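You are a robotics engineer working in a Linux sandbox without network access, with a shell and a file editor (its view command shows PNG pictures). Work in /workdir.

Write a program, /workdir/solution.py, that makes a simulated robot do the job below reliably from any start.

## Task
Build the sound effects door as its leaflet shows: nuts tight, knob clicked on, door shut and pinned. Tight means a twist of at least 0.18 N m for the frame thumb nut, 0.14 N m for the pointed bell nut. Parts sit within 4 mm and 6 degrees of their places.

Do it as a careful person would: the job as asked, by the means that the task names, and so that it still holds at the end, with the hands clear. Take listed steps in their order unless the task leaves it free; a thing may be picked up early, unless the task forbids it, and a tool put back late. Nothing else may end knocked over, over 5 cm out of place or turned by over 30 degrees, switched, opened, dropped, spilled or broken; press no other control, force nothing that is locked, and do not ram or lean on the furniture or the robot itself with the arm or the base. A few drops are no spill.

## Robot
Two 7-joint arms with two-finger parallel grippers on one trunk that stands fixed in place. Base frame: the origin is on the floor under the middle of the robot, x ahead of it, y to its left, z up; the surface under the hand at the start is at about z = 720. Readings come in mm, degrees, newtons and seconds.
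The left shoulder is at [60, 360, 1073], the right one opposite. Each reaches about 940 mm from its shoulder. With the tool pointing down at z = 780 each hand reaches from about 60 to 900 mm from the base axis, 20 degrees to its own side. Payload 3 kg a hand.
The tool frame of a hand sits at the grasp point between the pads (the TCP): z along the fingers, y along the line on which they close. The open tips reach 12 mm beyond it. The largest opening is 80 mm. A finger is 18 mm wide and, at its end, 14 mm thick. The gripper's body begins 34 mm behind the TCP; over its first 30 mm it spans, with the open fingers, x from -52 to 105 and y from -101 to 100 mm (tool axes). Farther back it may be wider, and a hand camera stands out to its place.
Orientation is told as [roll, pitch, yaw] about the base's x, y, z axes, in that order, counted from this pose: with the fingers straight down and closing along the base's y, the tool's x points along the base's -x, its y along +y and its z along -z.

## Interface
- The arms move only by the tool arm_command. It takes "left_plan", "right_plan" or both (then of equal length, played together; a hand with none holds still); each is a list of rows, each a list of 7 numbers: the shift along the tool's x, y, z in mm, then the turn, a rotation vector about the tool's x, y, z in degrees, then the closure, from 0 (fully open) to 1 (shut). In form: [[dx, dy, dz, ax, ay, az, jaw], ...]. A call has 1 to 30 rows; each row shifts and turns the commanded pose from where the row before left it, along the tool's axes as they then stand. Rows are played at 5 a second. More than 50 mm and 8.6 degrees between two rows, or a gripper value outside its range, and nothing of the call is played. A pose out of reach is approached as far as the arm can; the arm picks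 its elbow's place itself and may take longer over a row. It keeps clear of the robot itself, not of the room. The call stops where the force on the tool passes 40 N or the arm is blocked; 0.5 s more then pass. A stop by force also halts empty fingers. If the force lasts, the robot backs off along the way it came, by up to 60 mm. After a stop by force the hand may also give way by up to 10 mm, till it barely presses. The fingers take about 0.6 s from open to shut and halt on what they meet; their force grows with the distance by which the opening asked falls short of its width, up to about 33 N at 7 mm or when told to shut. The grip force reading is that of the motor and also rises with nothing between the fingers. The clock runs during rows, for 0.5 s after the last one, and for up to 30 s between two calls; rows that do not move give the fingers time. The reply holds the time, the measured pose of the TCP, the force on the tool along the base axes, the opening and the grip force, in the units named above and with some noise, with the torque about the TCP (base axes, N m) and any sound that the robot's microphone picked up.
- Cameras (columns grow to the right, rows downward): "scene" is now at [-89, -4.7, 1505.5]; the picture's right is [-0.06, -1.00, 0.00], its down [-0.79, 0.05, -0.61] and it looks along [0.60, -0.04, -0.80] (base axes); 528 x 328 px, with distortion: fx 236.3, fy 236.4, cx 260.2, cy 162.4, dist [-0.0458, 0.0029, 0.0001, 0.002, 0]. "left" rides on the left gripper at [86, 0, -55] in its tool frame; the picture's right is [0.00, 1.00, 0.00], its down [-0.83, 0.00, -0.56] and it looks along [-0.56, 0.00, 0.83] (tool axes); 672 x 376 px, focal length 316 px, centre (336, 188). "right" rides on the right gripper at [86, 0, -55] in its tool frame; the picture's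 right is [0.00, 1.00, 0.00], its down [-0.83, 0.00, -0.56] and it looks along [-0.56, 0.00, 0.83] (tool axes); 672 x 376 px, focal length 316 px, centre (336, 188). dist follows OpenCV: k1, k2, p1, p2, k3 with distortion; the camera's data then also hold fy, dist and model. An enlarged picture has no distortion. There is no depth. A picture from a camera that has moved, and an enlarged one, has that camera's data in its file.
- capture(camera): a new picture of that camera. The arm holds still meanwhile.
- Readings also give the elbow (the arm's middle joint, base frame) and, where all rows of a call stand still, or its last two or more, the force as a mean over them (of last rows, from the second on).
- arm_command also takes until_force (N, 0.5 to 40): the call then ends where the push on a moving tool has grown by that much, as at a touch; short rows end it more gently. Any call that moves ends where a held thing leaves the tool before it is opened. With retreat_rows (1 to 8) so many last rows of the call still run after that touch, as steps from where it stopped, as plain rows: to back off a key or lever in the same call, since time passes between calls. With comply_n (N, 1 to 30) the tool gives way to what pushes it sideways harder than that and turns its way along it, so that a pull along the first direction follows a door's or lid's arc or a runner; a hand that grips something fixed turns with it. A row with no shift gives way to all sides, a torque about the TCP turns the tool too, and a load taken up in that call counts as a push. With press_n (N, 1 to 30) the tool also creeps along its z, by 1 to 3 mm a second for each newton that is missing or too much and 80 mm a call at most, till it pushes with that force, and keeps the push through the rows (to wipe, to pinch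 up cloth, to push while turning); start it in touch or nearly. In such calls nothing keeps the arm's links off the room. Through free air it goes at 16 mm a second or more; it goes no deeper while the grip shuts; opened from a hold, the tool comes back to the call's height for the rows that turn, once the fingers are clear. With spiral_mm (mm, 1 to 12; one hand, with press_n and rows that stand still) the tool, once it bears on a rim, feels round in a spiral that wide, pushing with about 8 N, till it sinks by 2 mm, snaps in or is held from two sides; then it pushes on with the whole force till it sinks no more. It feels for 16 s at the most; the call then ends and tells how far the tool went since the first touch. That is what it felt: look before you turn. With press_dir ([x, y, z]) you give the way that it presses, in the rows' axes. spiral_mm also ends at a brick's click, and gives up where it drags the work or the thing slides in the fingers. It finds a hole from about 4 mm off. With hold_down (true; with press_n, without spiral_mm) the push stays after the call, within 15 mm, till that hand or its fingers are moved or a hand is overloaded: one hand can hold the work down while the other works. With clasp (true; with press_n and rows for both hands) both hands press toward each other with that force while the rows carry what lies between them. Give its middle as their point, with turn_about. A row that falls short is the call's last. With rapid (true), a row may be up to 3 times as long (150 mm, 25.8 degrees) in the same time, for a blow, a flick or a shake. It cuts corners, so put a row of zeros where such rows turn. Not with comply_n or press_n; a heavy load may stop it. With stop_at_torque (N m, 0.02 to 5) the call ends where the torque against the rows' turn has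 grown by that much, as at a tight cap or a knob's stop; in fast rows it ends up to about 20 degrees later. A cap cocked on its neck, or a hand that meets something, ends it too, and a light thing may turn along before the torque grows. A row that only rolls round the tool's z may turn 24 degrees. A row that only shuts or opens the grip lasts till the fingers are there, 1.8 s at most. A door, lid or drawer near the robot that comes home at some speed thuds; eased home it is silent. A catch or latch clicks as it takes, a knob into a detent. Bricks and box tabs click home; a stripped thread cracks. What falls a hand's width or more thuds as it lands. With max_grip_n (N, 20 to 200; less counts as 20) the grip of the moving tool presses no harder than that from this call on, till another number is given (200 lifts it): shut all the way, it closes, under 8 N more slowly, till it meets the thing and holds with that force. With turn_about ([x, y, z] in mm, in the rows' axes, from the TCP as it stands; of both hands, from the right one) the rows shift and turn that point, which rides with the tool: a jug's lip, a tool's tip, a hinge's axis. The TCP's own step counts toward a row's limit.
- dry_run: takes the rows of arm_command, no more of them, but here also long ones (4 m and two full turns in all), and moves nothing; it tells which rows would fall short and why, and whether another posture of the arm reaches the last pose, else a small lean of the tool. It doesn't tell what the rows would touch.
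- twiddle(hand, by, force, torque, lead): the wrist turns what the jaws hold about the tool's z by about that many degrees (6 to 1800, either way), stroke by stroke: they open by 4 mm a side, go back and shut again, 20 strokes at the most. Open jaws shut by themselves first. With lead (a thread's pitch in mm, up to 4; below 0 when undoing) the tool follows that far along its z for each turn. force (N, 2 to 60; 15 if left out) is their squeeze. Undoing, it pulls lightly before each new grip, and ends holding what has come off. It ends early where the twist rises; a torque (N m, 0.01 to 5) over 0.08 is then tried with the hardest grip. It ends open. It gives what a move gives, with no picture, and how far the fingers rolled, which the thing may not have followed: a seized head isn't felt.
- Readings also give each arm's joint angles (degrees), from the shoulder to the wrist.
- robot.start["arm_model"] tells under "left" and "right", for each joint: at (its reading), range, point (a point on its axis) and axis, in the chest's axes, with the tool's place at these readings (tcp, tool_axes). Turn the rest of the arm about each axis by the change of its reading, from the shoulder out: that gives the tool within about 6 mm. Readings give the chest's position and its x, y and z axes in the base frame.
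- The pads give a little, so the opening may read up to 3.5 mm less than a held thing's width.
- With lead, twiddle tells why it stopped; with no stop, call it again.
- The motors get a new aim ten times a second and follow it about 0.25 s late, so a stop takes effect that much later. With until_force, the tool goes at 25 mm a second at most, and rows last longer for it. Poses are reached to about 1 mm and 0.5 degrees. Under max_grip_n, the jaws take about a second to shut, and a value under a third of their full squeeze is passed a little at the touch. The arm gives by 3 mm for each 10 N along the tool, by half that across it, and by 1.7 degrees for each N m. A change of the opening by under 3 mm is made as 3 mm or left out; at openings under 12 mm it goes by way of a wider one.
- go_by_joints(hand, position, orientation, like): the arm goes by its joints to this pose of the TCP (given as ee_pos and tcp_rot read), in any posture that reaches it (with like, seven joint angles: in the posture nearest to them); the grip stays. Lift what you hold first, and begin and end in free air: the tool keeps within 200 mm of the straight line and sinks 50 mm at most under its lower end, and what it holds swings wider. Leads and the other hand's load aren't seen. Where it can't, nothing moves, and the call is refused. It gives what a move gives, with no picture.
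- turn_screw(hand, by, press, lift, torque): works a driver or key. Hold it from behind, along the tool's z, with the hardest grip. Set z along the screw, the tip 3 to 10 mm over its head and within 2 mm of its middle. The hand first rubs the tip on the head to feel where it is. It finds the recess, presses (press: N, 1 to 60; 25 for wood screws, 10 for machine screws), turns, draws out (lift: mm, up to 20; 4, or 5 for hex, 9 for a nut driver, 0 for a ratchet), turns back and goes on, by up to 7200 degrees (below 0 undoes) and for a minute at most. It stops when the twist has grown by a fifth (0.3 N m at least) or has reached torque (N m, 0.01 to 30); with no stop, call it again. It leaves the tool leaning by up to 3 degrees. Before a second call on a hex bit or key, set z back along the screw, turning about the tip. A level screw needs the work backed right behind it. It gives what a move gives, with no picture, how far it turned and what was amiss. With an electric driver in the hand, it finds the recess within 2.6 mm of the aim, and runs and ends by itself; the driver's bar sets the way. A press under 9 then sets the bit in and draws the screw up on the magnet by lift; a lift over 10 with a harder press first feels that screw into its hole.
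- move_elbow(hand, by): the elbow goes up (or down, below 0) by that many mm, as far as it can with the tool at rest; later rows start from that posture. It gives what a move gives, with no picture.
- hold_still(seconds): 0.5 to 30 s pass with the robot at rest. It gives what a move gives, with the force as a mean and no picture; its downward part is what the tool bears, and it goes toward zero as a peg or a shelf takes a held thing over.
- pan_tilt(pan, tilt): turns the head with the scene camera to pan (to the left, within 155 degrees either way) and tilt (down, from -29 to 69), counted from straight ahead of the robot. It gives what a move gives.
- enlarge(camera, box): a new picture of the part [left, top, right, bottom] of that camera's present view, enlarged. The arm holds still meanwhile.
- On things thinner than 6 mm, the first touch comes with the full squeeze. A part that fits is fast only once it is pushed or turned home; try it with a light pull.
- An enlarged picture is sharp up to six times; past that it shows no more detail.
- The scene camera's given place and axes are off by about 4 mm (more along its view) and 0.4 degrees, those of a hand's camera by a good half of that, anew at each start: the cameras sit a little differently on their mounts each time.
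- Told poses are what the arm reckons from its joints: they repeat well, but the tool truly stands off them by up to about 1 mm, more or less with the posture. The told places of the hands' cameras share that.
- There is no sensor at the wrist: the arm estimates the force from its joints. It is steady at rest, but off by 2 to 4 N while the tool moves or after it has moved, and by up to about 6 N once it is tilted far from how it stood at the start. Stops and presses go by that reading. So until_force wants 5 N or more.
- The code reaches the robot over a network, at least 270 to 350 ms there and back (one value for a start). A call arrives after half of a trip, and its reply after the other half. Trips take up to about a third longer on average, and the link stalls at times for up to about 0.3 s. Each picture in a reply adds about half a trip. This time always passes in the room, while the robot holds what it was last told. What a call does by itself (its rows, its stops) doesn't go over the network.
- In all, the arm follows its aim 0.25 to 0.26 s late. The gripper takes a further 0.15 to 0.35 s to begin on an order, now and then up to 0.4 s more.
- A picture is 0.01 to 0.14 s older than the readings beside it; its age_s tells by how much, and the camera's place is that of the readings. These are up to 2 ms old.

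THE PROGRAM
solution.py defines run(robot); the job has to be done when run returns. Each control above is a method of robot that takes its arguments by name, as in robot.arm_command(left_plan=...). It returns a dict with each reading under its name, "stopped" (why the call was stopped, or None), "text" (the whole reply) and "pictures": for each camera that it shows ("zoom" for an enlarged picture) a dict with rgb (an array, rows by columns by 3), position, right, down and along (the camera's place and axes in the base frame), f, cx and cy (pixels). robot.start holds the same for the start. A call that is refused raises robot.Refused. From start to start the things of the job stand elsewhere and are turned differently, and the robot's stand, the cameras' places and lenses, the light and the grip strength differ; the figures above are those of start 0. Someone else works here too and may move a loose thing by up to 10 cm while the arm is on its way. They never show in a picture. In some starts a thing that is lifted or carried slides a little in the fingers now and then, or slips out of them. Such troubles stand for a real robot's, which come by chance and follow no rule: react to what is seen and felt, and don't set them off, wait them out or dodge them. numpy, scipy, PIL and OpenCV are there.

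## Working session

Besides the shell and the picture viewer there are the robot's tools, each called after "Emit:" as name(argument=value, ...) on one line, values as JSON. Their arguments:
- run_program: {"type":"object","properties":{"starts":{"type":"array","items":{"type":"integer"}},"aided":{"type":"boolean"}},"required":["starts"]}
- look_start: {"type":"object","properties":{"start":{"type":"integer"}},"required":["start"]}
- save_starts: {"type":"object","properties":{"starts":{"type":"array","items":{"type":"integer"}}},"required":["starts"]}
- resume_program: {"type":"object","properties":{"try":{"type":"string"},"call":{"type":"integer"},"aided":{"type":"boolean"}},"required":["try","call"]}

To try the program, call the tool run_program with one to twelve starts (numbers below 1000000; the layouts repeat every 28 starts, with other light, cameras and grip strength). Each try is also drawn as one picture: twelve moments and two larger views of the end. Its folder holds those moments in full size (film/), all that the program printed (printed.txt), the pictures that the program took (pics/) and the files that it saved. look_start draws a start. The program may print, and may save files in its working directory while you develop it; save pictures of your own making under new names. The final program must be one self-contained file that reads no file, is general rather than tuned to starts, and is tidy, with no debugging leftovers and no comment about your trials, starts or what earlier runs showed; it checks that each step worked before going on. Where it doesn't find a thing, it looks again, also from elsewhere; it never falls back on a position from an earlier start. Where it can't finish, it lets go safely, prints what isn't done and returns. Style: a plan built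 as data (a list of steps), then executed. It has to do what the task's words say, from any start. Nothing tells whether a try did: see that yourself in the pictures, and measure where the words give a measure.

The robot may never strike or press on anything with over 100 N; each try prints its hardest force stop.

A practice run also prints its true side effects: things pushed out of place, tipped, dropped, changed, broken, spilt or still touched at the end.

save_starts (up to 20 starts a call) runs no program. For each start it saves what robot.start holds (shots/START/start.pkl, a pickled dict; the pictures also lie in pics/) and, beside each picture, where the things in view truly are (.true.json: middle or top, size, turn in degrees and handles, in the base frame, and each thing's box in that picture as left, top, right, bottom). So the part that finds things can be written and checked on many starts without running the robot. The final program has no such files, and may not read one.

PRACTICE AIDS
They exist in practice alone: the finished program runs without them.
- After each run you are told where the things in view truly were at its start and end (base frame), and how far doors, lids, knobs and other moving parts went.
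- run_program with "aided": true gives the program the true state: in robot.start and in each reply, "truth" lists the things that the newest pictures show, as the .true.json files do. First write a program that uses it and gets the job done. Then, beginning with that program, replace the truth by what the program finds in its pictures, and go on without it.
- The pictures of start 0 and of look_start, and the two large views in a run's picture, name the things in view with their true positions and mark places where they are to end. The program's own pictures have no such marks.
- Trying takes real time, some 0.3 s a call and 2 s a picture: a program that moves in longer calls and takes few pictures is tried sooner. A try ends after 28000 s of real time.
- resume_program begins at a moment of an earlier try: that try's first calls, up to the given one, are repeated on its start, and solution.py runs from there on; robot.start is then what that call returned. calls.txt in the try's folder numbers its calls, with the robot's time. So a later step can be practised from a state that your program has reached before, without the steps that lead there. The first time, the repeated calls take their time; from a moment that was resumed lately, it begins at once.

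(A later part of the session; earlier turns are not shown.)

```bash
cd /workdir; cat src/55_grips.py; cat dev/far5.py; cat dev/lib.py
```

```text
# ---------------------------------------------------------------- ways to hold a part

NUT_LEAN = 6


class Grip:
    """A pose of the tool in a part's frame, with the openings on the part and clear of it."""

    def __init__(self, tool, width, cost):
        self.tool, self.width, self.opening, self.cost = tool, width, width + 9, cost
        self.tilt = angle_between(tool[:3, 2], -Z)
        self.fits = True    # whether the part may be fitted in this grip


def holds(point, closing, width, tilts, cost=0.0, untilted=-Z):
    """Pads round a point and closing along a line, with the tool tilted about that line (0 is from the top)."""
    found = []
    for tilt, side in itertools.product(tilts, (1, -1)):
        along, across = apply(turn(closing, tilt), untilted), side * closing
        pads = frame(np.array([np.cross(across, along), across, along]).T, point)
        found.append(Grip(pads @ shift(0, 0, -PAD_MIDDLE), width, cost))
    return found


def tip_drop(tilt):
    """How far the fingertips' lowest corner lies under the middle of the pads."""
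    return 8.5 * abs(np.cos(np.radians(tilt))) + 8.75 * abs(np.sin(np.radians(tilt)))


def upright_holds(width, tips, tilts=(0, 14, 25, 35, 45, 53)):
    """Holds on a round part that keep the fingertips so high over its foot; the last ones reach a little farther."""
    cases = [(0, tilt, tilt / 200) for tilt in tilts] + [(6.5, 45, 1.2)]
    return [grip for back, tilt, cost in cases
            for grip in holds((back, 0, tips + tip_drop(tilt)), Y, width, [tilt], cost)]


def nut_holds(width, tips):
    """A nut can still be turned by a tool that leans a little, if no upright one reaches it."""
    return upright_holds(width, tips) + holds((0, 0, tips + tip_drop(NUT_LEAN)), Y, width, [NUT_LEAN], 2.5)


def post_holds(x, y, width, middle):
    return (holds((x, y, 151), X, width, range(-120, 121, 15))
            + holds((x, y, middle), X, width, (70, 90, 110), 0.1)
            + holds((0, -1, -17), X, 20, (90, 105, 120, 135), 0.4))


def pin_holds():
    found = holds((0, 0, 42), Y, 13.7, (0, 10, 20), 0.1)
    for tilt in (40, 50, 65, 90, 115, 130):
        found += holds((tip_drop(90 - tilt) - 4.8, 0, 35), Y, 13.7, [tilt])
    for tilt in (65, 90, 115):
        found += holds((tip_drop(90 - tilt) - 4.8, 0, 14), Y, 5.9, [tilt], 0.3)
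    for tilt in (0, 20, -20, 40, -40):
        found += holds((tip_drop(tilt) - 4.8, 0, PIN_LENGTH / 2), Z, PIN_LENGTH, [tilt], 0.8, -X)
    return found


HOLDS = {
    "hinge post": post_holds(0, -1, 28, 75),
    "latch post": post_holds(-4.55, 1, 37, 45),
    "door": holds((0, 0, 146), Y, 12, (0, 15, 30, -15, -30)),
    "lintel": [grip for x in (36, -36, 52, -52, 87, -87) for tilt in (0, 20, -20)
               for grip in holds((x, 0, 3 + tip_drop(tilt)), Y, 28, [tilt], abs(x) / 300 + abs(tilt) / 200)],
    "thumb nut": nut_holds(25.5, 3.5),
    "bell nut": nut_holds(21.5, 3.0),
    "dome": upright_holds(50, 2.0),
    "knob": upright_holds(27, 9.0),
    "pin": pin_holds(),
}
SWING_HOLDS = [grip for x, z in ((0, 158), (25, 158), (0, 150))     # high ones keep the palm over the posts' studs
               for grip in holds((x, 0, z), Y, 12, (0, 15, 30, -15, -30))]


PINCHES = {  # where else a part can be pinched: the point, the line of closing and the width
    "hinge post": [((0, 0, z), line, width) for z in (151, 75) for line, width in ((Y, 28), (unit(X - Y), 38.6))],
    "latch post": [(point, line, width) for z in (151, 45)
                   for point, line, width in (((-4.55, 1, z), X, 37), ((0, 0, z), Y, 28))],
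    "door": [(KNUCKLE + (-1.5, 0, 5.5 + low), Z, 11) for low in (0, HINGE_SPACING)] + [(HASP_EYE - 3.5 * Z, Z, 7)],
    "lintel": [((x, 0, 9), line, width) for x in (36, -36, 87, -87) for line, width in ((Y, 28), (Z, LINTEL_HEIGHT))],
    "thumb nut": [((0, 0, 9.6), Y, 25.5), ((0, 0, 7.5), Z, 15)],
    "bell nut": [((0, 0, 8), Y, 21.5), ((0, 0, 11.75), Z, 23.5)],
    "dome": [((0, 0, 4), Y, 50)],
    "knob": [((0, 0, 18), Y, 27), ((0, 0, 13.25), Z, 26.5)],
    "pin": [((0, 0, 33), Y, 13.7)],
}


def fallen_holds(kind):
    """Holds from above for each way in which a part can come to lie, with the fingertips clear of the table."""
    found = []
    for rest, (point, line, width) in itertools.product(RESTS[kind], PINCHES[kind]):
        slope = abs(rest[2, :3] @ line)
        if slope < 0.4 and rest is not LAID_OUT[kind]:
            up = unit(np.cross(np.cross(line, rest[2, :3]), line))
            depth = apply(rest, point)[2] - 2.5 - slope * (width / 2 + 19)
            for tilt in (0, 22, -22, 45, -45):
                pads = point + max(tip_drop(tilt) - depth, -2) * up
                found += holds(pads, line, width, [tilt], 1 + abs(tilt) / 200, -up)
    if kind == "door":
        found += holds((0, 0, 11), Y, 12, (180, 150, 210), 1) + holds((-42, 0, 70), Y, 12, (-90, -120, -60), 1)
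    for grip in found:
        grip.fits = False
    return found


def hands_of(grips, spin=np.eye(4), back=0.0, closed=False):
    tools = spin @ np.array([grip.tool for grip in grips]) @ shift(0, 0, -back)
    return hand_solids(tools, [grip.width if closed else grip.opening for grip in grips])


@functools.cache
def grips_for(kind):
    """All grips on a kind of part in which only the pads touch it; those that bring it up to the camera cost more."""
    grips, room = HOLDS[kind] + fallen_holds(kind), Room(skin(SHAPES[kind].solids, 2.5))
    for grip in grips:
        grip.cost += 2 * (room.tree.query((grip.tool @ LENS)[:3, 3])[0] < 25)
    return [grip for grip, clear in zip(grips, room.clearance(hands_of(grips), table=False)) if clear > 2.5]


@functools.cache
def partners(kind, first):
    """The grips in which a second hand can take a part from the first, with the part's spin between them."""
    stages = (40, False), (0, False), (0, True)
    room = Room(skin([solid for stage in stages for solid in single(hands_of([first], np.eye(4), *stage))], 4.0))
    found = {}
    for spin in [turn(Z, angle) for angle in ((180, 90, 0) if kind in ROUND else (0,))]:
        clear = np.array([room.clearance(hands_of(grips_for(kind), spin, *stage), 8, False) for stage in stages]).T
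        found |= {grip: spin for grip, free in zip(grips_for(kind), clear) if np.all(free > (4, 3.5, 1.9))}
    return found
exec(open('/workdir/dev/lib.py').read())
import os
for run in ('066_start176','035_start148'):
    D=load(run); S=D['states']['fit hinge post' if run[1]=='6' else 'bring hinge post']; pickle.dump(S,open(f'dev/S{run[-3:]}.pkl','wb'))
    if run[1]=='3':
        S=min((s for s in D['states'].values()),key=lambda s:s['n']); pickle.dump(S,open(f'dev/S{run[-3:]}.pkl','wb'))
    c=cell_at(S); pin=c['pin']; arm=c.arms[1]; room=c.room(arm.other.solids(arm.other.parked,loaded=False),without=[pin])
    print(run,S['n'],pin.middle(),'head dir',azimuth(pin.pose[:3,2]),'clutter',len(c.table.clutter),'picks',[(round(s.grip.tilt),s.grip.width,round(s.cost,1)) for s in picks(c,pin,pin.pose)])
    for g in grips_for('pin'):
      for sym in pin.symmetries:
        t=pin.pose@sym@g.tool; path=np.array([t@shift(0,0,-STAND_OFF),t,shift(0,0,LIFT)@t])
        if height_over_table(hand_solids(path,g.opening)).min()<1.2: continue
        J,St=arm.postures(path); b=St.min(axis=1)
        if b.max()>8: continue
        j=J[range(3),St.argmin(axis=1)]
        print('  tilt %3.0f z %2.0f w %2.0f'%(g.tilt,g.tool[2,3],g.width),'lean %.0f to %.0f'%(angle_between(t[:3,2],-Z),azimuth(t[:3,2])),'strain',b.round(1),'links',room.clearance(arm.link_solids(j),60).round(),'hand',room.clearance(hand_solids(path,g.opening),25,False).round())
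    if run[1]=='6': plot(c,marks=[(pin.points(),Rd),(c.table.clutter,G)])
exec(open('/workdir/dev/env.py').read())
class Fake:
    def __init__(s): s.start=start(0); s.n=0
def load(run):
    return pickle.load(open(sorted(glob.glob(f'/workdir/runs/{run}*'))[0]+'/dev.pkl','rb'))
def cell_at(S):
    f=Fake(); f.start={**f.start,**S['readings']}; c=Cell(f); set_state(c,S); return c
def pics_of(m):
    P=[unpack(d) for d in m['pictures']]
    for a in P:
        for b in P:
            if np.allclose(a.stance,b.stance): a.stance=b.stance
    return P
def draw(im,p,c,names,col):
    solids=[s for t in c.known() for s in t.solids()]+p.blockers
    for n in names:
        t=c[n]
        if t.pose is None: continue
        pts,_,w=t.shape.contour(apply(inv(t.pose),p.eye[:3,3])); pts=apply(t.pose,pts)
        pts=pts[~hidden(pts,p.eye[:3,3],solids)]
        for u,v in p.project(pts)[::2]:
            if 0<=u<im.shape[1]-1 and 0<=v<im.shape[0]-1: im[int(round(v)),int(round(u))]=col
def show(D,ids,out='v/a.png',cols=2,scale=1,only=None):
    I={}
    for i in ids:
        m=D['meas'][i]; a,b=cell_at(m['state']),cell_at(m['after'])
        for k,d in enumerate(m['pictures']):
            if only and k not in only: continue
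            p=unpack(d); im=p.rgb.copy(); draw(im,p,a,m['things'],(255,0,0)); draw(im,p,b,m['things'],(0,255,0)); I[f'm{i}.{k} {p.camera}']=dict(rgb=im)
    sheet(I,list(I),out,cols,True,scale)
def plot(c,extra=(),out='v/a.png',marks=()):
    sets=[(c.room().points[:-1],(0,0,0))]+[(skin(every(a.solids(j)),14),col) for a,j,col in extra]+list(marks)
    im=np.full((520,1200,3),255,np.uint8); k=.42
    if c.table and hasattr(c.table,'margins'): sets.append((c.table.grid[np.abs(c.table.margins-60)<3],(0,200,200)))
    for P,col in sets:
        for u,v in((330-k*P[:,1],510-k*P[:,0]),(700+k*P[:,0],510-k*(P[:,2]-600))):
            ok=(u>0)&(u<1199)&(v>0)&(v<519); im[v[ok].astype(int),u[ok].astype(int)]=col
    cv2.imwrite(out,im)
B,G,Rd=(255,0,0),(0,160,0),(0,0,255)
def refind(D,i):
    f=D['finds'][i]; c=cell_at(f['state']); p=unpack(f['pic']); p.lens=f['lens']; p.eye=p.stance@p.lens; S=Search(p,c.table)
    return c,S,f,sightings(c,S,c[f['thing']],f['rests'],f['middle'],f['radius'],f.get('lean',0))
```

```bash
cd /workdir; cat src/80_skills.py
```

```text
# ---------------------------------------------------------------- handling parts


def look_at(cell, arm, part, least=0.5):
    """Measures a part with a hand's camera, and tells whether it is where it was thought to be."""
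    picture = arm.capture()
    closer = cell.enlarge(picture, part.middle(), 80) if part.kind in ROUND else []
    return not cell.measure([picture] + closer, [part], least=least)


def close_on(arm, part, grip, spin=np.eye(4)):
    tool = part.pose @ spin @ grip.tool
    stopped = any(arm.line(goal, 4, until_force=7)["stopped"] for goal in (tool @ shift(0, 0, -25), tool))
    if not stopped:
        arm.set_opening(0)
    if stopped or not grip.width - 5 < arm.opening < grip.width + 2:
        grip.cost += 1
        let_go(arm, grip)
        raise Trouble(f"the {arm.side} hand has not got the {part.name}")
    arm.load, arm.grip, arm.in_hand = part, grip, inv(grip.tool)


def let_go(arm, grip):
    arm.load = None
    arm.set_opening(grip.opening)
    arm.glide(arm.pose @ shift(0, 0, -STAND_OFF), 10)


def check_hold(cell, arm):
    if not look_at(cell, arm, arm.load):
        raise Trouble(f"the {arm.load.name} is not seen in the {arm.side} hand")


def check_place(cell, arm, part):
    if not look_at(cell, arm, part, 0.4 if part.faint else 0.72):
        part.lose()
        raise Trouble(f"the {part.name} is not where it was")


def pick_up(cell, part, stand):
    arm = stand.arm
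    arm.other.park()
    arm.set_opening(stand.grip.opening)
    arm.travel(stand.postures[0])
    part.spin(stand.symmetry)
    check_place(cell, arm, part)
    close_on(arm, part, stand.grip)
    arm.glide(shift(0, 0, LIFT) @ arm.pose, 8)
    check_hold(cell, arm)


def hand_over(cell, part, giver, taker, postures):
    giving, taking, spin = postures
    taker.arm.park()
    giver.arm.travel(giving[1])
    check_hold(cell, giver.arm)
    taker.arm.set_opening(taker.grip.opening)
    taker.arm.travel(taking[0])
    if not look_at(cell, taker.arm, part):
        taker.grip.cost += 1
        raise Trouble(f"the {taker.arm.side} hand does not see the {part.name}")
    close_on(taker.arm, part, taker.grip, spin)
    let_go(giver.arm, giver.grip)
    part.spin(spin)
    giver.arm.park()
    check_hold(cell, taker.arm)


def fetch(cell, part, way):
    """Brings a part into the last hand of a way, and returns that stand."""
    if not cell.holder(part):
        pick_up(cell, part, way.stands[0])
    for giver, taker, postures in zip(way.stands, way.stands[1:], way.meetings):
        hand_over(cell, part, giver, taker, postures)
    return way.stands[-1]


def set_down(cell, part, stand, spot, rest):
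    """Lowers a held part till it meets the table, and lets it go."""
    arm, pose = stand.arm, spot @ rest @ stand.symmetry
    arm.other.park()
    arm.travel(stand.postures[2])
    height = 8 if look_at(cell, arm, part) else 30
    arm.glide(shift(0, 0, height) @ pose @ inv(arm.in_hand))
    if not arm.line(shift(0, 0, -height) @ pose @ inv(arm.in_hand), 1.5, until_force=5)["stopped"]:
        raise Trouble(f"the {part.name} meets no table")
    part.pose, part.rest = pose, rest @ stand.symmetry
    let_go(arm, stand.grip)
    check_place(cell, arm, part)


def move_to_better_spot(cell, step, cost_as_it_lies=np.inf):
    """Tells whether a better spot for the step's part was found."""
    part, found = cell[step.part], way_to_better_spot(cell, step, cost_as_it_lies)
    if found:
        way, spot, rest = found
        set_down(cell, part, fetch(cell, part, way), spot, rest)
    return bool(found)


def sweep_clear(cell, part):
    """Pushes a part that no hand can grip towards open ground; it has to be found anew afterwards."""
    found = best_sweep(cell, part)
    if not found:
        part.lose()
        raise Trouble(f"no hand reaches the {part.name}")
    arm, postures = found
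    behind, pushed, away = arm.tool(postures[1:])
    arm.other.park()
    arm.set_opening(0)
    arm.travel(postures[0])
    if not arm.line(behind, 4, until_force=7)["stopped"]:
        arm.line(pushed, 4, until_force=8)
    moved = (arm.pose[:3, 3] - behind[:3, 3]) * (1, 1, 0)
    arm.glide(shift(away[:3, 3] - pushed[:3, 3]) @ arm.pose, 8)
    part.pose = shift(moved) @ part.pose
    arm.park()
    part.lose()


def put_away(cell, arm):
    """Sets a hand's load down on a free spot: lying if the hand can lay it, or else as it hangs."""
    part = arm.load
    for rest in RESTS[part.kind] + [resting(part.kind, part.pose[2, :3])]:
        spots = free_spots(cell, part, rest)
        for spot in [*spots[:12], *CHANCE.permutation(spots[12:])[:40]]:
            for stand in picks(cell, part, spot @ rest, [arm.grip]):
                if stand.arm is arm:
                    return set_down(cell, part, stand, spot, rest)
    raise Trouble(f"no free spot is found for the {part.name}")


# ---------------------------------------------------------------- fitting parts

THREAD_PITCH, TURNS_AT_A_GO = 1.0, 1.5
# Each go at a nut: the fingers' squeeze (N), and the twist to stop at as a multiple of the one asked for.
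GOES = 3 * [(15, 1.4)] + 5 * [(60, 1.4)] + 2 * [(60, 1.2)]


class Fitting:
    """The work on one step, once a hand holds its part."""

    def __init__(self, cell, step, stand):
        self.cell, self.step, self.stand, self.planned_seat = cell, step, stand, step.seat(cell)
        self.arm, self.part = stand.arm, cell[step.part]

    def tool(self, height, aside=(0, 0, 0), spin=0):
        """The tool's pose with the part so high over its seat."""
        over = shift(np.add(aside, height * Z)) @ turn(Z, spin)
        return self.step.seat(self.cell) @ over @ self.stand.symmetry @ inv(self.arm.in_hand)

    def height(self):
        return apply(inv(self.step.seat(self.cell)), self.part.pose[:3, 3])[2]

    def pictures(self, arm, closely=True):
        picture = arm.capture()
        marks = apply(self.part.pose, self.step.marks) if closely else ()
        return [picture] + [closer for mark in marks for closer in self.cell.enlarge(picture, mark, 75)]

    def measure(self, pictures):
        """Measures the part and all that is built."""
        things = [self.part] + [thing for thing in self.cell.built() if thing is not self.part]
        unseen = self.cell.measure(pictures, things, needed=[self.part, self.cell[self.step.host], self.cell["plinth"]])
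        if unseen:
            raise Trouble(f"the {unseen[0].name} is not where it should be")

    def hover(self, posts):
        """Brings the part to just over its place and measures it there."""
        watcher = self.arm.other
        watcher.park()
        self.arm.travel(self.stand.postures[0])
        watcher.travel(posts[-1])
        small = self.part.kind in ROUND
        self.measure(self.pictures(self.arm, small) + self.pictures(watcher, small))
        self.arm.glide(self.step.standing_off(self.cell) @ self.tool(self.step.depth + HOVER))
        self.arm.glide(self.tool(self.step.depth + HOVER), 8)
        pictures = self.pictures(self.arm)
        for posture in posts[::-1]:
            watcher.travel(posture)
            pictures += self.pictures(watcher)
        self.measure(pictures)

    def enter(self, down_to, force):
        self.arm.glide(self.tool(self.step.depth + 3), 3)
        return self.arm.line(self.tool(down_to), 2, until_force=force)

    def is_in(self):
        """Whether a part that is pressed down bears on its seat, or will slide there once it is let go."""
        return -1.5 < self.height() < self.step.slides

    def release(self):
        self.part.fitted_by = self.step
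        let_go(self.arm, self.stand.grip)

    def lower(self):
        """Lets a part down into its place, and wiggles it if it binds on the way."""
        self.enter(-2.5, 12)
        if 2.5 < self.height() < self.step.depth - 2:
            heights = np.arange(self.height(), -2.5, -1.0)
            self.arm.play([self.tool(height, spin=0.7 * np.sin(k * np.pi / 3)) for k, height in enumerate(heights)],
                          until_force=24)
        if not self.is_in():
            raise Trouble(f"the {self.part.name} does not go in")
        self.release()
        self.part.pose = self.step.seat(self.cell) @ self.stand.symmetry

    def hang(self):
        self.enter(-2.5, 12)
        if not self.is_in():
            raise Trouble("the door does not go onto its pintles")
        self.arm.line(door_seat(self.cell, self.cell.ajar - NEARLY_SHUT) @ inv(self.arm.in_hand), 2)
        self.release()

    def click(self):
        """Squeezes the knob home between its hand and the other hand's fingertips behind the door."""
        worker, backer, seat, postures = self.arm, self.arm.other, self.step.seat(self.cell), self.stand.backing
        push, moved = -seat[:3, 2], seat @ inv(self.planned_seat)
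        backer.set_opening(0)
        backer.travel(postures[0])
        backer.glide(shift(-8.5 * push) @ moved @ backer.tool(postures[1]), 5)
        self.enter(2, 8)
        if self.height() > 5:
            raise Trouble("the knob does not go onto its spindle")
        aims, before = {arm: arm.pose[:3, 3] for arm in (worker, backer)}, worker.reading("ft_force")
        moves, heard = {worker: 1.2 * push, backer: -1.0 * push}, None
        while not heard and (before - worker.reading("ft_force")) @ push < 34 and self.height() > -10:
            heard = self.cell.nudge(moves).get("heard")
            aims = {arm: aims[arm] + moves[arm] for arm in aims}
        self.cell.nudge({arm: ((arm.pose[:3, 3] - aims[arm]) @ push + 3 * (arm is backer)) * push for arm in aims}, 3)
        backer.glide(backer.tool(postures[0]))
        if not heard:
            raise Trouble("the knob does not click")
        self.part.fast = True
        self.release()

    def bolt(self):
        """Sets the pin into the hasp, leads the hasp over the latch and lets the pin drop through both."""
        self.enter(PIN_SHANK - 6.5, 8)
        if self.height() > PIN_SHANK - 4.5:
            raise Trouble("the pin does not go into the hasp")
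        self.cell.move(self.cell["door"], door_seat(self.cell, 0))
        latch = apply(self.cell["latch post"].pose, LATCH_EYE)
        aside = apply(inv(self.step.seat(self.cell)), latch) * (1, 1, 0)
        self.arm.line(self.tool(PIN_SHANK - 7.5, aside), 1.5, until_force=8)
        self.arm.line(self.tool(self.step.drop, aside), 2, until_force=8)
        if self.height() > self.step.drop + 2:
            raise Trouble("the pin does not go into the latch")
        self.release()
        self.part.pose = self.step.seat(self.cell) @ self.stand.symmetry

    def screw(self):
        """Sets a nut on its stud and turns it tight."""
        self.enter(2, 6)
        if self.height() > self.step.depth - 2.5:
            raise Trouble(f"the {self.part.name} does not go onto its stud")
        if self.height() < 3.5:
            self.part.in_doubt = True
            raise Trouble(f"the {self.part.name} meets no thread, so it may be upside down")
        self.part.fitted_by, self.arm.load = self.step, None
        self.tighten()

    def tighten(self):
        """Turns a nut that stands on its stud till its twist has twice been well over what is asked.

        The hand is set anew on the stud's axis after each few strokes, since it wanders while it turns.
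        """
        arm, grip, height, times_tight = self.arm, self.stand.grip, self.height(), 0
        arm.set_opening(grip.opening)
        arm.other.park()
        for squeeze, margin in GOES:
            self.part.pose = self.step.seat(self.cell) @ shift(0, 0, height) @ self.stand.symmetry
            tool = shift(Z) @ self.part.pose @ grip.tool
            arm.glide(frame((align(arm.pose[:3, 2], tool[:3, 2]) @ arm.pose)[:3, :3], tool[:3, 3]), 4)
            stopped = self.cell.call("twiddle", hand=arm.side, by=360 * TURNS_AT_A_GO, lead=THREAD_PITCH,
                                     force=squeeze, torque=margin * self.step.torque)["stopped"] or ""
            arm.jaw, height = 1 - arm.opening / 80, max(height - TURNS_AT_A_GO * THREAD_PITCH, 0)
            tight = "torque asked for" in stopped
            times_tight += tight
            if times_tight == 2 or stopped and not tight:
                break
        self.part.fast = times_tight > 0
        self.release()
        if not self.part.fast:
            raise Trouble(f"the {self.part.name} does not get tight")
        self.part.pose = self.step.seat(self.cell) @ self.stand.symmetry

    def carry_out(self, posts):
        self.hover(posts)
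        try:
            self.step.drive(self)
        except Trouble:
            if self.arm.load:
                self.arm.line(self.tool(self.step.depth + HOVER), 3)
            raise
```

```bash
cd /workdir; cat src/47_find.py; cat src/70_cell.py
```

```text
# ---------------------------------------------------------------- finding things by colour and outline

NOT_FOUND = (0.0, None, None)
ANY = (-999, 999)
TEAK, BEECH = (ANY, (0, 59), (0.2, 9)), (ANY, (55, 86), (0.22, 9))
PAINTS = {  # ranges of lightness, hue and saturation, all counted from the table's own colour
    "table": ((-0.7, 0.3), ANY, (-1, 0.045)),
    "plain": ((-0.8, 9), ANY, (-1, 0.22)),
    "leaflet": ((0.1, 9), ANY, (0.03, 0.2)),
    "plinth": TEAK, "door rest": TEAK, "pin block": TEAK,
    "hinge post": BEECH, "latch post": BEECH, "lintel": BEECH,
    "door": ((-9, -0.2), (68, 175), (0.18, 9)),
    "bell nut": (ANY, (68, 90), (0.5, 9)),
    "pin": (ANY, (-15, 25), (0.4, 9)),
    "thumb nut": ((-9, -0.4), ANY, (-1, 0.2)),
    "knob": ((-0.15, 9), (0, 110), (0.045, 0.32)),
    "glare": ((0.4, 9), ANY, (-1, 0.15)),
    "dome": ((-0.8, 9), (0, 110), (0.03, 0.2)),
}


def ground(middle, radius, spacing):
    """Points of the table's plane within a circle."""
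    ticks = np.arange(-radius, radius + 1, spacing)
    x, y = (axis.ravel() for axis in np.meshgrid(ticks, ticks))
    return np.c_[x + middle[0], y + middle[1], 0 * x + TABLE_Z][np.hypot(x, y) <= radius]


class Search:
    """Looks for things that rest on the table in one picture, whose middle shows mostly the table."""

    def __init__(self, picture, table=None):
        self.picture, self.maps = picture, {}
        self.middle = picture.eye[:3, 3] + picture.eye[:3, 2] * (TABLE_Z - picture.eye[2, 3]) / picture.eye[2, 2]
        bare = ground(self.middle, 220, 6)
        bare = bare[~hidden(bare, picture.eye[:3, 3], picture.blockers) & (table.margin(bare) > 10 if table else True)]
        red, green, blue = (np.log(cv2.GaussianBlur(np.float32(plane), (0, 0), 1.2) + 6)
                            for plane in cv2.split(picture.rgb))
        tints = (red + green + blue) / 3, np.subtract(red, green, out=red), np.subtract(green, blue, out=green)
        samples = np.array([self.read(tint, bare, np.nan) for tint in tints]).T
        samples = np.vstack([samples[np.isfinite(samples[:, 0])], [[4.8, 0.03, 0.05]] * 20])
        for _ in range(2):
            off_colour = np.hypot(*(samples - np.median(samples, axis=0)).T[1:])
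            samples = samples[np.argsort(off_colour)[:len(samples) * 2 // 3]]
        for tint, of_table in zip(tints, np.median(samples, axis=0)):
            tint -= of_table
        light, red, yellow = tints
        self.measures = [np.float16(m) for m in (light, np.degrees(np.arctan2(yellow, red)), np.hypot(red, yellow))]

    def read(self, image, points, beyond):
        """The image's values where the points show."""
        return self.lookup(image, apply(inv(self.picture.eye), points), beyond)

    def lookup(self, image, local, beyond):
        column, row = np.moveaxis(np.rint(self.picture.pixels(local)).astype(np.int32), -1, 0)
        height, width = image.shape
        shown = (local[..., 2] > 20) & (column >= 0) & (column < width) & (row >= 0) & (row < height)
        return np.where(shown, image.take(row * width + column, mode="clip"), np.float32(beyond))

    def painted(self, kind):
        """For each pixel, from 0 to 1, how well it matches the paint of this kind of thing."""
        paint = PAINTS[kind]
        if paint not in self.maps:
            margin = 0.5
            for measure, (low, high), softness in zip(map(np.float32, self.measures), paint, (0.2, 6, 0.03)):
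                margin = np.minimum(margin, np.minimum(measure - low, high - measure) / softness)
            self.maps[paint] = np.float16(np.maximum(margin + 0.5, 0))
            if kind == "knob":  # its neck is of brass, and its top may be too bright to have a colour
                self.maps[paint] = np.max([self.maps[paint], 0.7 * self.painted("bell nut"), self.painted("glare")], 0)
        return self.maps[paint]

    def edge_distances(self):
        """For each of eight directions, how far every pixel is from an edge that runs about that way."""
        across = down = np.int16(0)
        for plane in cv2.split(self.picture.smooth(1.0)):
            slopes = [np.int16(cv2.Sobel(plane, cv2.CV_32F, *order)) for order in ((1, 0), (0, 1))]
            stronger = np.hypot(*slopes) > np.hypot(across, down)
            across, down = np.where(stronger, slopes[0], across), np.where(stronger, slopes[1], down)
        edges = cv2.Canny(across, down, 16, 34, L2gradient=True) > 0
        bins = np.arctan2(down, across) * 8 / np.pi
        gaps = (np.uint8(~(edges & (np.abs((bins - k + 4) % 8 - 4) < 0.9))) for k in range(8))
        return [np.float16(np.minimum(cv2.distanceTransform(image, cv2.DIST_L2, 3), 999)) for image in gaps]

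    def colour_scores(self, stencil, kind, places, yaw):
        """How well a thing at each place would cover its paint, with the bare table round it."""
        to_eye, paint, table, scores = inv(self.picture.eye), self.painted(kind), self.painted("table"), []
        for local in np.array_split(np.float32(apply(to_eye, places))[:, None], len(places) // 1000 + 1):
            inside, around = (local + np.float32(points @ (to_eye @ turn(Z, yaw))[:3, :3].T) for points in stencil)
            bare = self.lookup(table, around, 0) - self.lookup(paint, around, 0)
            scores.append(self.lookup(paint, inside, 0.4).mean(axis=1) + 0.3 * bare.mean(axis=1))
        return np.concatenate(scores)

    def paint_scores(self, thing, poses, solids):
        """How well a thing would cover its paint in each of many like poses."""
        eye = self.picture.eye
        seen = ~hidden(apply(poses[0], thing.body), eye[:3, 3], solids + self.picture.blockers)
        paint = self.lookup(self.painted(thing.kind), apply_each(inv(eye) @ poses, thing.body[seen]), np.nan)
        return np.nansum(paint, axis=1) / np.maximum(np.isfinite(paint).sum(axis=1), len(seen) / 3)

    def outline_scores(self, thing, poses, tolerance, solids):
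        """How near to the picture's edges a thing's edges would lie in each of many poses like the first."""
        eye, pose = self.picture.eye, poses[0]
        points, tangents, _ = thing.shape.contour(apply(inv(pose), eye[:3, 3]))
        few = np.arange(0, len(points), len(points) // 160 + 1)
        few = few[~hidden(apply(pose, points[few]), eye[:3, 3], thing.shape.placed(pose) + solids)]
        run = np.subtract(*(self.picture.project(apply(pose, ends[few])) for ends in (points + tangents, points)))
        bins = np.rint(np.arctan2(run[:, 0], -run[:, 1]) * 8 / np.pi) % 8
        local, reach = apply_each(inv(eye) @ poses, points[few]), tolerance * self.picture.f
        misses = [self.lookup(self.edge_distances[k], local[:, bins == k], np.nan) * local[:, bins == k, 2] / reach
                  for k in range(8)]
        return np.nan_to_num(np.maximum(1 - np.hstack(misses), 0), nan=0.4).sum(axis=1) / max(len(few), 30)

    def guesses(self, thing, rest, area, solids):
        """The likeliest spots of a thing, first by its paint and then by its outline, and how coarse they are."""
        stencil, eye = (apply(rest, thing.body), thing.surround(rest)), self.picture.eye[:3, 3]
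        size = np.linalg.norm(stencil[1], axis=1).max()
        spacing = float(np.clip(size / 9, 3, 14))
        yaws, places = thing.yaws(rest, 4 if size > 200 else 6 if size > 60 else 10), area(spacing)
        centres = places + stencil[0][:, 2].mean() * Z
        to_paint = cv2.distanceTransform(np.uint8(self.painted(thing.kind) < 0.7), cv2.DIST_L2, 3)
        near = self.read(to_paint, centres, 0) * np.linalg.norm(centres - eye, axis=1) / self.picture.f < size / 2
        near &= self.picture.shows(self.picture.project(centres))
        places = places[near][~hidden(centres[near], eye, solids + self.picture.blockers)]
        scores, spots = np.array([self.colour_scores(stencil, thing.kind, places, yaw) for yaw in yaws]), []
        least, moves = max(0.45, scores.max(initial=0) - 0.35), ground((0, 0), 3.5 * spacing, spacing / 2) - TABLE_Z * Z
        moves = moves[np.argsort(np.linalg.norm(moves, axis=1))]
        for _ in range(14):
            if scores.max(initial=0) <= least:
                break
            place = places[scores.max(axis=0).argmax()]
            close = np.linalg.norm(places - place, axis=1) < 3.2 * spacing
            by_yaw, cases = scores[:, close].max(axis=1), []
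            for yaw in yaws[by_yaw > by_yaw.max() - 0.25]:
                around = frame(np.tile(turn(Z, yaw)[:3, :3], (len(moves), 1, 1)), place + moves)
                both = (self.colour_scores(stencil, thing.kind, place + moves, yaw) / 2
                        + self.outline_scores(thing, around @ rest, spacing * 0.8, solids))
                cases.append((both.max(), around[both.argmax()]))
            spots += best_first(cases)[:3]
            scores[:, close] = 0
        return [spot for _, spot in best_first(spots)[:7]], spacing

    def judge(self, thing, rest, spot, spacing, solids, lean):
        """From 0 to 1 how well the picture bears a guess out, and the pose that it refines to."""
        chain = [Unknown(spot, (spacing, spacing, 1.5 + lean, 0.1 + lean, 0.1 + lean, 8)), rest]
        view = (self.picture, [self.picture.eye], self.picture.blockers, [])
        reaches = np.maximum(np.multiply((0.6, 0.3, 0.15, 0), spacing), 1.2)
        share, = fit([view], [(thing.shape, chain)], solids, reaches)
        pose = chain_pose(chain)
        return share * min(1.0, 0.25 + self.paint_scores(thing, pose[None], solids)[0]), pose

    def find(self, thing, rests, middle, radius, others, table, lean):
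        """The score, pose and rest for each place within a circle at which the thing seems to be, the best first.

        It may be off its rest by about lean (mm and degrees). What lies right against the leaflet
        counts for less: it may be one of the leaflet's drawings.
        """
        solids, found = [solid for other in others for solid in other.solids()], [NOT_FOUND]
        in_the_way = [other for other in others if other.firm or not lean]
        points = np.vstack([other.points() for other in in_the_way] + [[0, 0, 1e4]])
        printed = cKDTree(np.vstack([other.points()[:, :2] for other in others if other.kind == "leaflet"] + [[0, 0]]))

        def area(floor, spacing):
            places = ground(middle, radius, spacing)
            places = places[table.margin(places) > -30]
            if floor > TABLE_Z + 20:
                places = places[near_to(points[np.abs(points[:, 2] - floor) < 30], places, thing.size / 2)]
            return places[~near_to(points[points[:, 2] > floor + 5], places, 8)]

        for rest in rests:
            floor = TABLE_Z + apply(rest, thing.skin)[:, 2].min()
            spots, spacing = self.guesses(thing, rest, functools.partial(area, floor), solids)
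            for spot in spots:
                score, pose = self.judge(thing, rest, spot, spacing, solids, lean)
                if not overlaps(thing, pose, in_the_way, 3 + lean):
                    by_leaflet = printed.query(apply(pose, thing.skin[::3])[:, :2])[0].min() < 12
                    found.append((score * (0.75 if by_leaflet else 1), pose, rest))
        return best_first(found)


def best_first(cases):
    return sorted(cases, key=lambda case: -case[0])


def near_to(points, places, distance):
    """Which places lie within a distance of any of the points, seen from above."""
    return cKDTree(points[:, :2]).query(places[:, :2], distance_upper_bound=distance)[0] < distance


def overlaps(thing, pose, others, depth):
    """Whether a thing at a pose would stick so deep in one of the others."""
    points = apply(pose, thing.skin[::3])
    return any(distance_to(apply(inv(at), points), *solid).min() < -depth
               for other in others for at, *solid in other.solids())


def climb(thing, pose, searches, solids):
    """Moves a guess, free in all ways, to where several pictures bear it out best."""
    scatter = np.diag(np.square([6 + thing.size / 16] * 3 + [12] * 3))
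    for tolerance in np.geomspace(4 + thing.size / 20, 1.5, 10):
        steps = np.vstack([np.zeros(6), CHANCE.multivariate_normal(np.zeros(6), scatter, 500)])
        middle = pose @ shift(thing.centre)
        poses = middle @ from_twist(steps) @ shift(-thing.centre)
        scores = sum(search.outline_scores(thing, poses, tolerance, solids) + search.paint_scores(thing, poses, solids)
                     for search in searches)
        best = steps[np.argsort(-scores)[:20]]
        pose, scatter = middle @ from_twist(best.mean(axis=0)) @ shift(-thing.centre), np.cov(best.T) + scatter / 6
    return pose


class Table:
    """How far the table reaches, and what stands on it that is no part of the job."""

    CELL, CORNER, CELLS = 4.0, np.array([100.0, -1100.0]), (350, 550)

    def __init__(self, search):
        self.clutter = np.zeros((0, 3))
        x, y = np.indices(self.CELLS) * self.CELL + self.CORNER[:, None, None]
        self.grid = np.dstack([x, y, 0 * x + TABLE_Z])
        grey = cv2.morphologyEx(np.uint8(search.read(search.painted("table"), self.grid, 0) > 0.5),
                                cv2.MORPH_OPEN, np.ones((4, 4)))
        _, labels, stats, _ = cv2.connectedComponentsWithStats(grey, connectivity=4)
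        largest = np.uint8(labels == 1 + np.argmax(stats[1:, cv2.CC_STAT_AREA], keepdims=True))
        top = cv2.fillConvexPoly(0 * grey, cv2.convexHull(cv2.findNonZero(largest)), 1)
        within, beyond = (cv2.distanceTransform(side, cv2.DIST_L2, 3) for side in (top, 1 - top))
        self.margins = self.CELL * (within - beyond)

    def margin(self, points):
        """How far inside the table's edge the points lie."""
        cells = np.clip(np.rint((points[..., :2] - self.CORNER) / self.CELL), 0, np.subtract(self.CELLS, 1)).astype(int)
        return self.margins[cells[..., 0], cells[..., 1]]

    def note_clutter(self, search, solids):
        """Whatever is coloured or dark beside the known solids counts as a heap, the wider the higher."""
        picture = search.picture
        taken = (search.read(search.painted("plain"), self.grid, 1) < 0.5) & (self.margins > 25)
        taken[taken] = ~hidden(self.grid[taken], picture.eye[:3, 3], solids + picture.blockers, 12)
        taken = cv2.morphologyEx(np.uint8(taken), cv2.MORPH_CLOSE, np.ones((4, 4)))
        heights = 8 + 1.5 * self.CELL * cv2.distanceTransform(taken, cv2.DIST_L2, 3)
        self.clutter = (self.grid + np.minimum(heights, 60)[..., None] * Z)[taken > 0][::2]

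    def clear_round(self, points):
        self.clutter = self.clutter[~near_to(points, self.clutter, 20)]


# ---------------------------------------------------------------- the robot and its table

PADS = shift(0, 0, PAD_MIDDLE)
SLIDE_IN_HAND = (0.7, 0.3, 0.7, 0.7, 1.5, 0.7)
LOOSE_ON_TABLE = (6, 6, 0.7, 0.1, 0.1, 5)
FREE = (5, 5, 5, 5, 5, 5)
NEAR, WIDE, WIDEST = (1.5, 1.2, 0.8, 0.8), (5, 2.5, 1.2, 0.8), (12, 8, 5, 2.5, 1.2, 0.8)
SLIDES = (2, -2, 4, -4, 6.5, -6.5, 9, -9, 13, -13, 20, -20)
STANCE_ERROR = (1.2, 1.2, 1.2, 0.12, 0.12, 0.12)
NEARLY_SHUT = 2


class Cell:
    """The robot, the things on its table and what is known of where they are."""

    def __init__(self, robot):
        self.robot, self.readings = robot, dict(robot.start)
        self.arms = [Arm(self, side) for side in ("left", "right")]
        self.table, self.scene_lens, self.pan = None, np.eye(4), robot.start["head pan, tilt"][0]
        self.done, self.ajar = [], NEARLY_SHUT
        self.things = {kind: Thing(kind, kind) for kind in SHAPES if kind != "thumb nut"}
        self.things.update({name: Thing(name, "thumb nut") for name in ("first nut", "second nut")})

    def __getitem__(self, name):
        return self.things[name]

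    def call(self, control, **arguments):
        try:
            reply = getattr(self.robot, control)(**arguments)
        except self.robot.Refused as refusal:
            raise Trouble(f"{control} was refused: {refusal}") from None
        self.readings.update(reply)
        reply["stopped"] = reply.get("stopped") or next((key for key in reply if "out of reach" in key), None)
        for arm in self.arms:
            if arm.load:
                self.move(arm.load, arm.pose @ arm.in_hand)
        return reply

    def nudge(self, moves, rows=1):
        """Shifts the aims of both hands at once."""
        plans = {f"{arm.side}_plan": [[*(move @ arm.pose[:3, :3] / rows).tolist(), 0, 0, 0, arm.jaw]] * rows
                 for arm, move in moves.items()}
        return self.call("arm_command", **plans)

    def known(self):
        return [thing for thing in self.things.values() if thing.pose is not None]

    def built(self):
        return [self["plinth"]] + [thing for thing in self.things.values() if thing.fitted_by]

    def companions(self, thing):
        """A thing, and what goes with it where someone moves it."""
        return {"plinth": self.built(), "door": [thing, self["door rest"]]}.get(thing.kind, [thing])

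    def move(self, thing, pose):
        """Takes a thing to be at a pose, with all that is fitted to it."""
        for other in self.built()[1:]:
            if other.fitted_by.host == thing.name:
                self.move(other, pose @ inv(thing.pose) @ other.pose)
        thing.pose = pose

    def loose(self):
        return [thing for thing in self.known() if not thing.fitted_by and not self.holder(thing)]

    def holder(self, thing):
        return next((arm for arm in self.arms if arm.load is thing), None)

    def room(self, solids=(), without=()):
        """The things that no hand holds, and further solids that are given with many poses."""
        points = [thing.points() for thing in self.known() if not self.holder(thing) and thing not in without]
        points += [self.table.clutter] if self.table else []
        return Room(np.vstack(points + [skin(every(solids), 16.0), [[0, 0, 0]]]))

    def robot_solids(self):
        return [solid for arm in self.arms for solid in single(arm.solids(arm.joints, loaded=False))]

    def zoom(self, camera, size, middle, half):
        """The data of an enlargement, whose box is kept within a picture of that size."""
        middle = np.clip(middle, half + 0.01, size - half - 0.01)
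        return self.call("enlarge", camera=camera, box=np.r_[middle - half, middle + half].tolist())["pictures"]["zoom"]

    def enlarge(self, picture, point, across):
        """An enlarged picture that is about so many mm high round a point, if the point is in view."""
        local = apply(inv(picture.eye), point)
        if local[2] < 20 or not picture.shows(picture.pixels(local)):
            return []
        half = picture.size / 2 / np.clip(picture.size[1] * local[2] / (picture.f * across), 1.5, 6)
        data = self.zoom(picture.camera, picture.size, picture.pixels(local) + 0.5, half)
        return [Picture(data, picture.camera, picture.stance, picture.lens, picture.blockers)]

    def park(self):
        for arm in sorted(self.arms, key=lambda arm: -abs(arm.pose[1, 3])):
            arm.park()

    def overview(self, aside=0):
        """One sharp picture of all the table within reach, pieced together from enlargements of the scene."""
        self.park()
        self.call("pan_tilt", pan=self.pan + aside, tilt=48)
        scene, tiles = self.robot.start["pictures"]["scene"], []
        size = np.array(scene["rgb"].shape[1::-1])
        half = size / 2 * scene["f"] / OVERVIEW_FOCUS
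        for sight in map(np.array, itertools.product((0, -0.49, 0.49), (-0.12, 0.17, -0.41))):
            middle = sight * (1 + scene["dist"][0] * (sight @ sight)) * scene["f"] + (scene["cx"], scene["cy"])
            tiles.append(self.zoom("scene", size, middle, half))
        return Picture(stitched(tiles), "scene", told_pose(tiles[0]), self.scene_lens, self.robot_solids())

    def pivot(self, thing):
        """The unknown pose of a fitted part's pivot on its host; after its step it is expected right on its seat."""
        step, to_host = thing.fitted_by, inv(self[thing.fitted_by.host].pose)
        pose, seat = (to_host @ whole @ shift(step.pivot) for whole in (thing.pose, step.seat(self)))
        if step not in self.done:
            return Unknown(pose, step.play)
        spin = azimuth((inv(seat) @ pose)[:2, 0])
        spin = spin if thing.kind in ROUND + ("door",) else 180 * round(spin / 180)
        return Unknown(seat @ turn(Z, spin), np.multiply(step.play, (1, 1, 0.25, 1, 1, 1)), pose)

    def chain(self, thing, chains, camera, doubt=1.0, slid=0):
        """The links of a thing's pose, with the freedoms that it has where it is."""
        if thing not in chains:
            arm, step = self.holder(thing), thing.fitted_by
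            if arm:
                slide = np.multiply(SLIDE_IN_HAND, (doubt, 1, doubt, 1, doubt, 1))
                slide += 0 if camera == arm.side else STANCE_ERROR
                chains[thing] = [arm.pose, Unknown(PADS @ turn(Y, slid), slide), inv(PADS) @ arm.in_hand]
            elif step:
                host = self.chain(self[step.host], chains, camera)
                chains[thing] = host + [self.pivot(thing), inv(shift(step.pivot))]
            elif thing.rest is None:
                chains[thing] = [Unknown(thing.pose @ shift(thing.centre), FREE), shift(-thing.centre)]
            else:
                chains[thing] = [Unknown(thing.spot(), LOOSE_ON_TABLE), thing.rest]
        return chains[thing]

    def attempt(self, pictures, things, reaches, slid=0):
        """One fit of things to pictures: the things' chains and the shares of their edges that were found."""
        camera, chains, errors = pictures[0].camera, {}, {id(pictures[0].stance): np.eye(4)}
        views = [(picture, [picture.stance, errors.setdefault(id(picture.stance), Unknown(np.eye(4), STANCE_ERROR)),
                            picture.lens], picture.blockers, []) for picture in pictures]
        items = [(thing.shape, self.chain(thing, chains, camera, reaches[0] / 1.5, slid)) for thing in things]
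        others = [solid for thing in self.known() if thing not in things for solid in thing.solids()]
        return chains, np.array(fit(views, items, others, reaches))

    def merit(self, chains, shares):
        """How well a fit explains its pictures; a slide in a hand has to earn its keep."""
        slides = [twist(inv(PADS) @ chain[1].pose) for thing, chain in chains.items() if self.holder(thing)]
        return shares.sum() - min(0.02 * np.abs(slides).sum(), 0.2)

    def measure(self, pictures, things, needed=None, least=0.5):
        """Fits things to pictures, in the terms of the first picture's stance.

        Returns the needed things that agree too little with the pictures; if there are any, nothing changes.
        """
        chains, shares = self.attempt(pictures, things, NEAR)
        wider = [(WIDE, 0, 0.97, shares.size), (WIDEST, 0, 0.6, shares.size)]
        wider += [(WIDE, slid, 0.8, 1) for slid in SLIDES if self.holder(things[0])]
        for reaches, slid, enough, count in wider:
            if shares[:count].min() < enough:
                other = self.attempt(pictures, things, reaches, slid)
                if self.merit(*other) > self.merit(chains, shares) + 0.02:
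                    chains, shares = other
        unseen = [thing for thing, share in zip(things, shares) if share < least and thing in (needed or things)]
        if not unseen:
            moved = list(things) + (self.built() if self["plinth"] in chains else [])
            for thing, chain in [(thing, self.chain(thing, chains, pictures[0].camera)) for thing in moved]:
                thing.pose = chain_pose(chain)
                if self.holder(thing):
                    self.holder(thing).in_hand = chain_pose(chain[1:])
        return unseen
```

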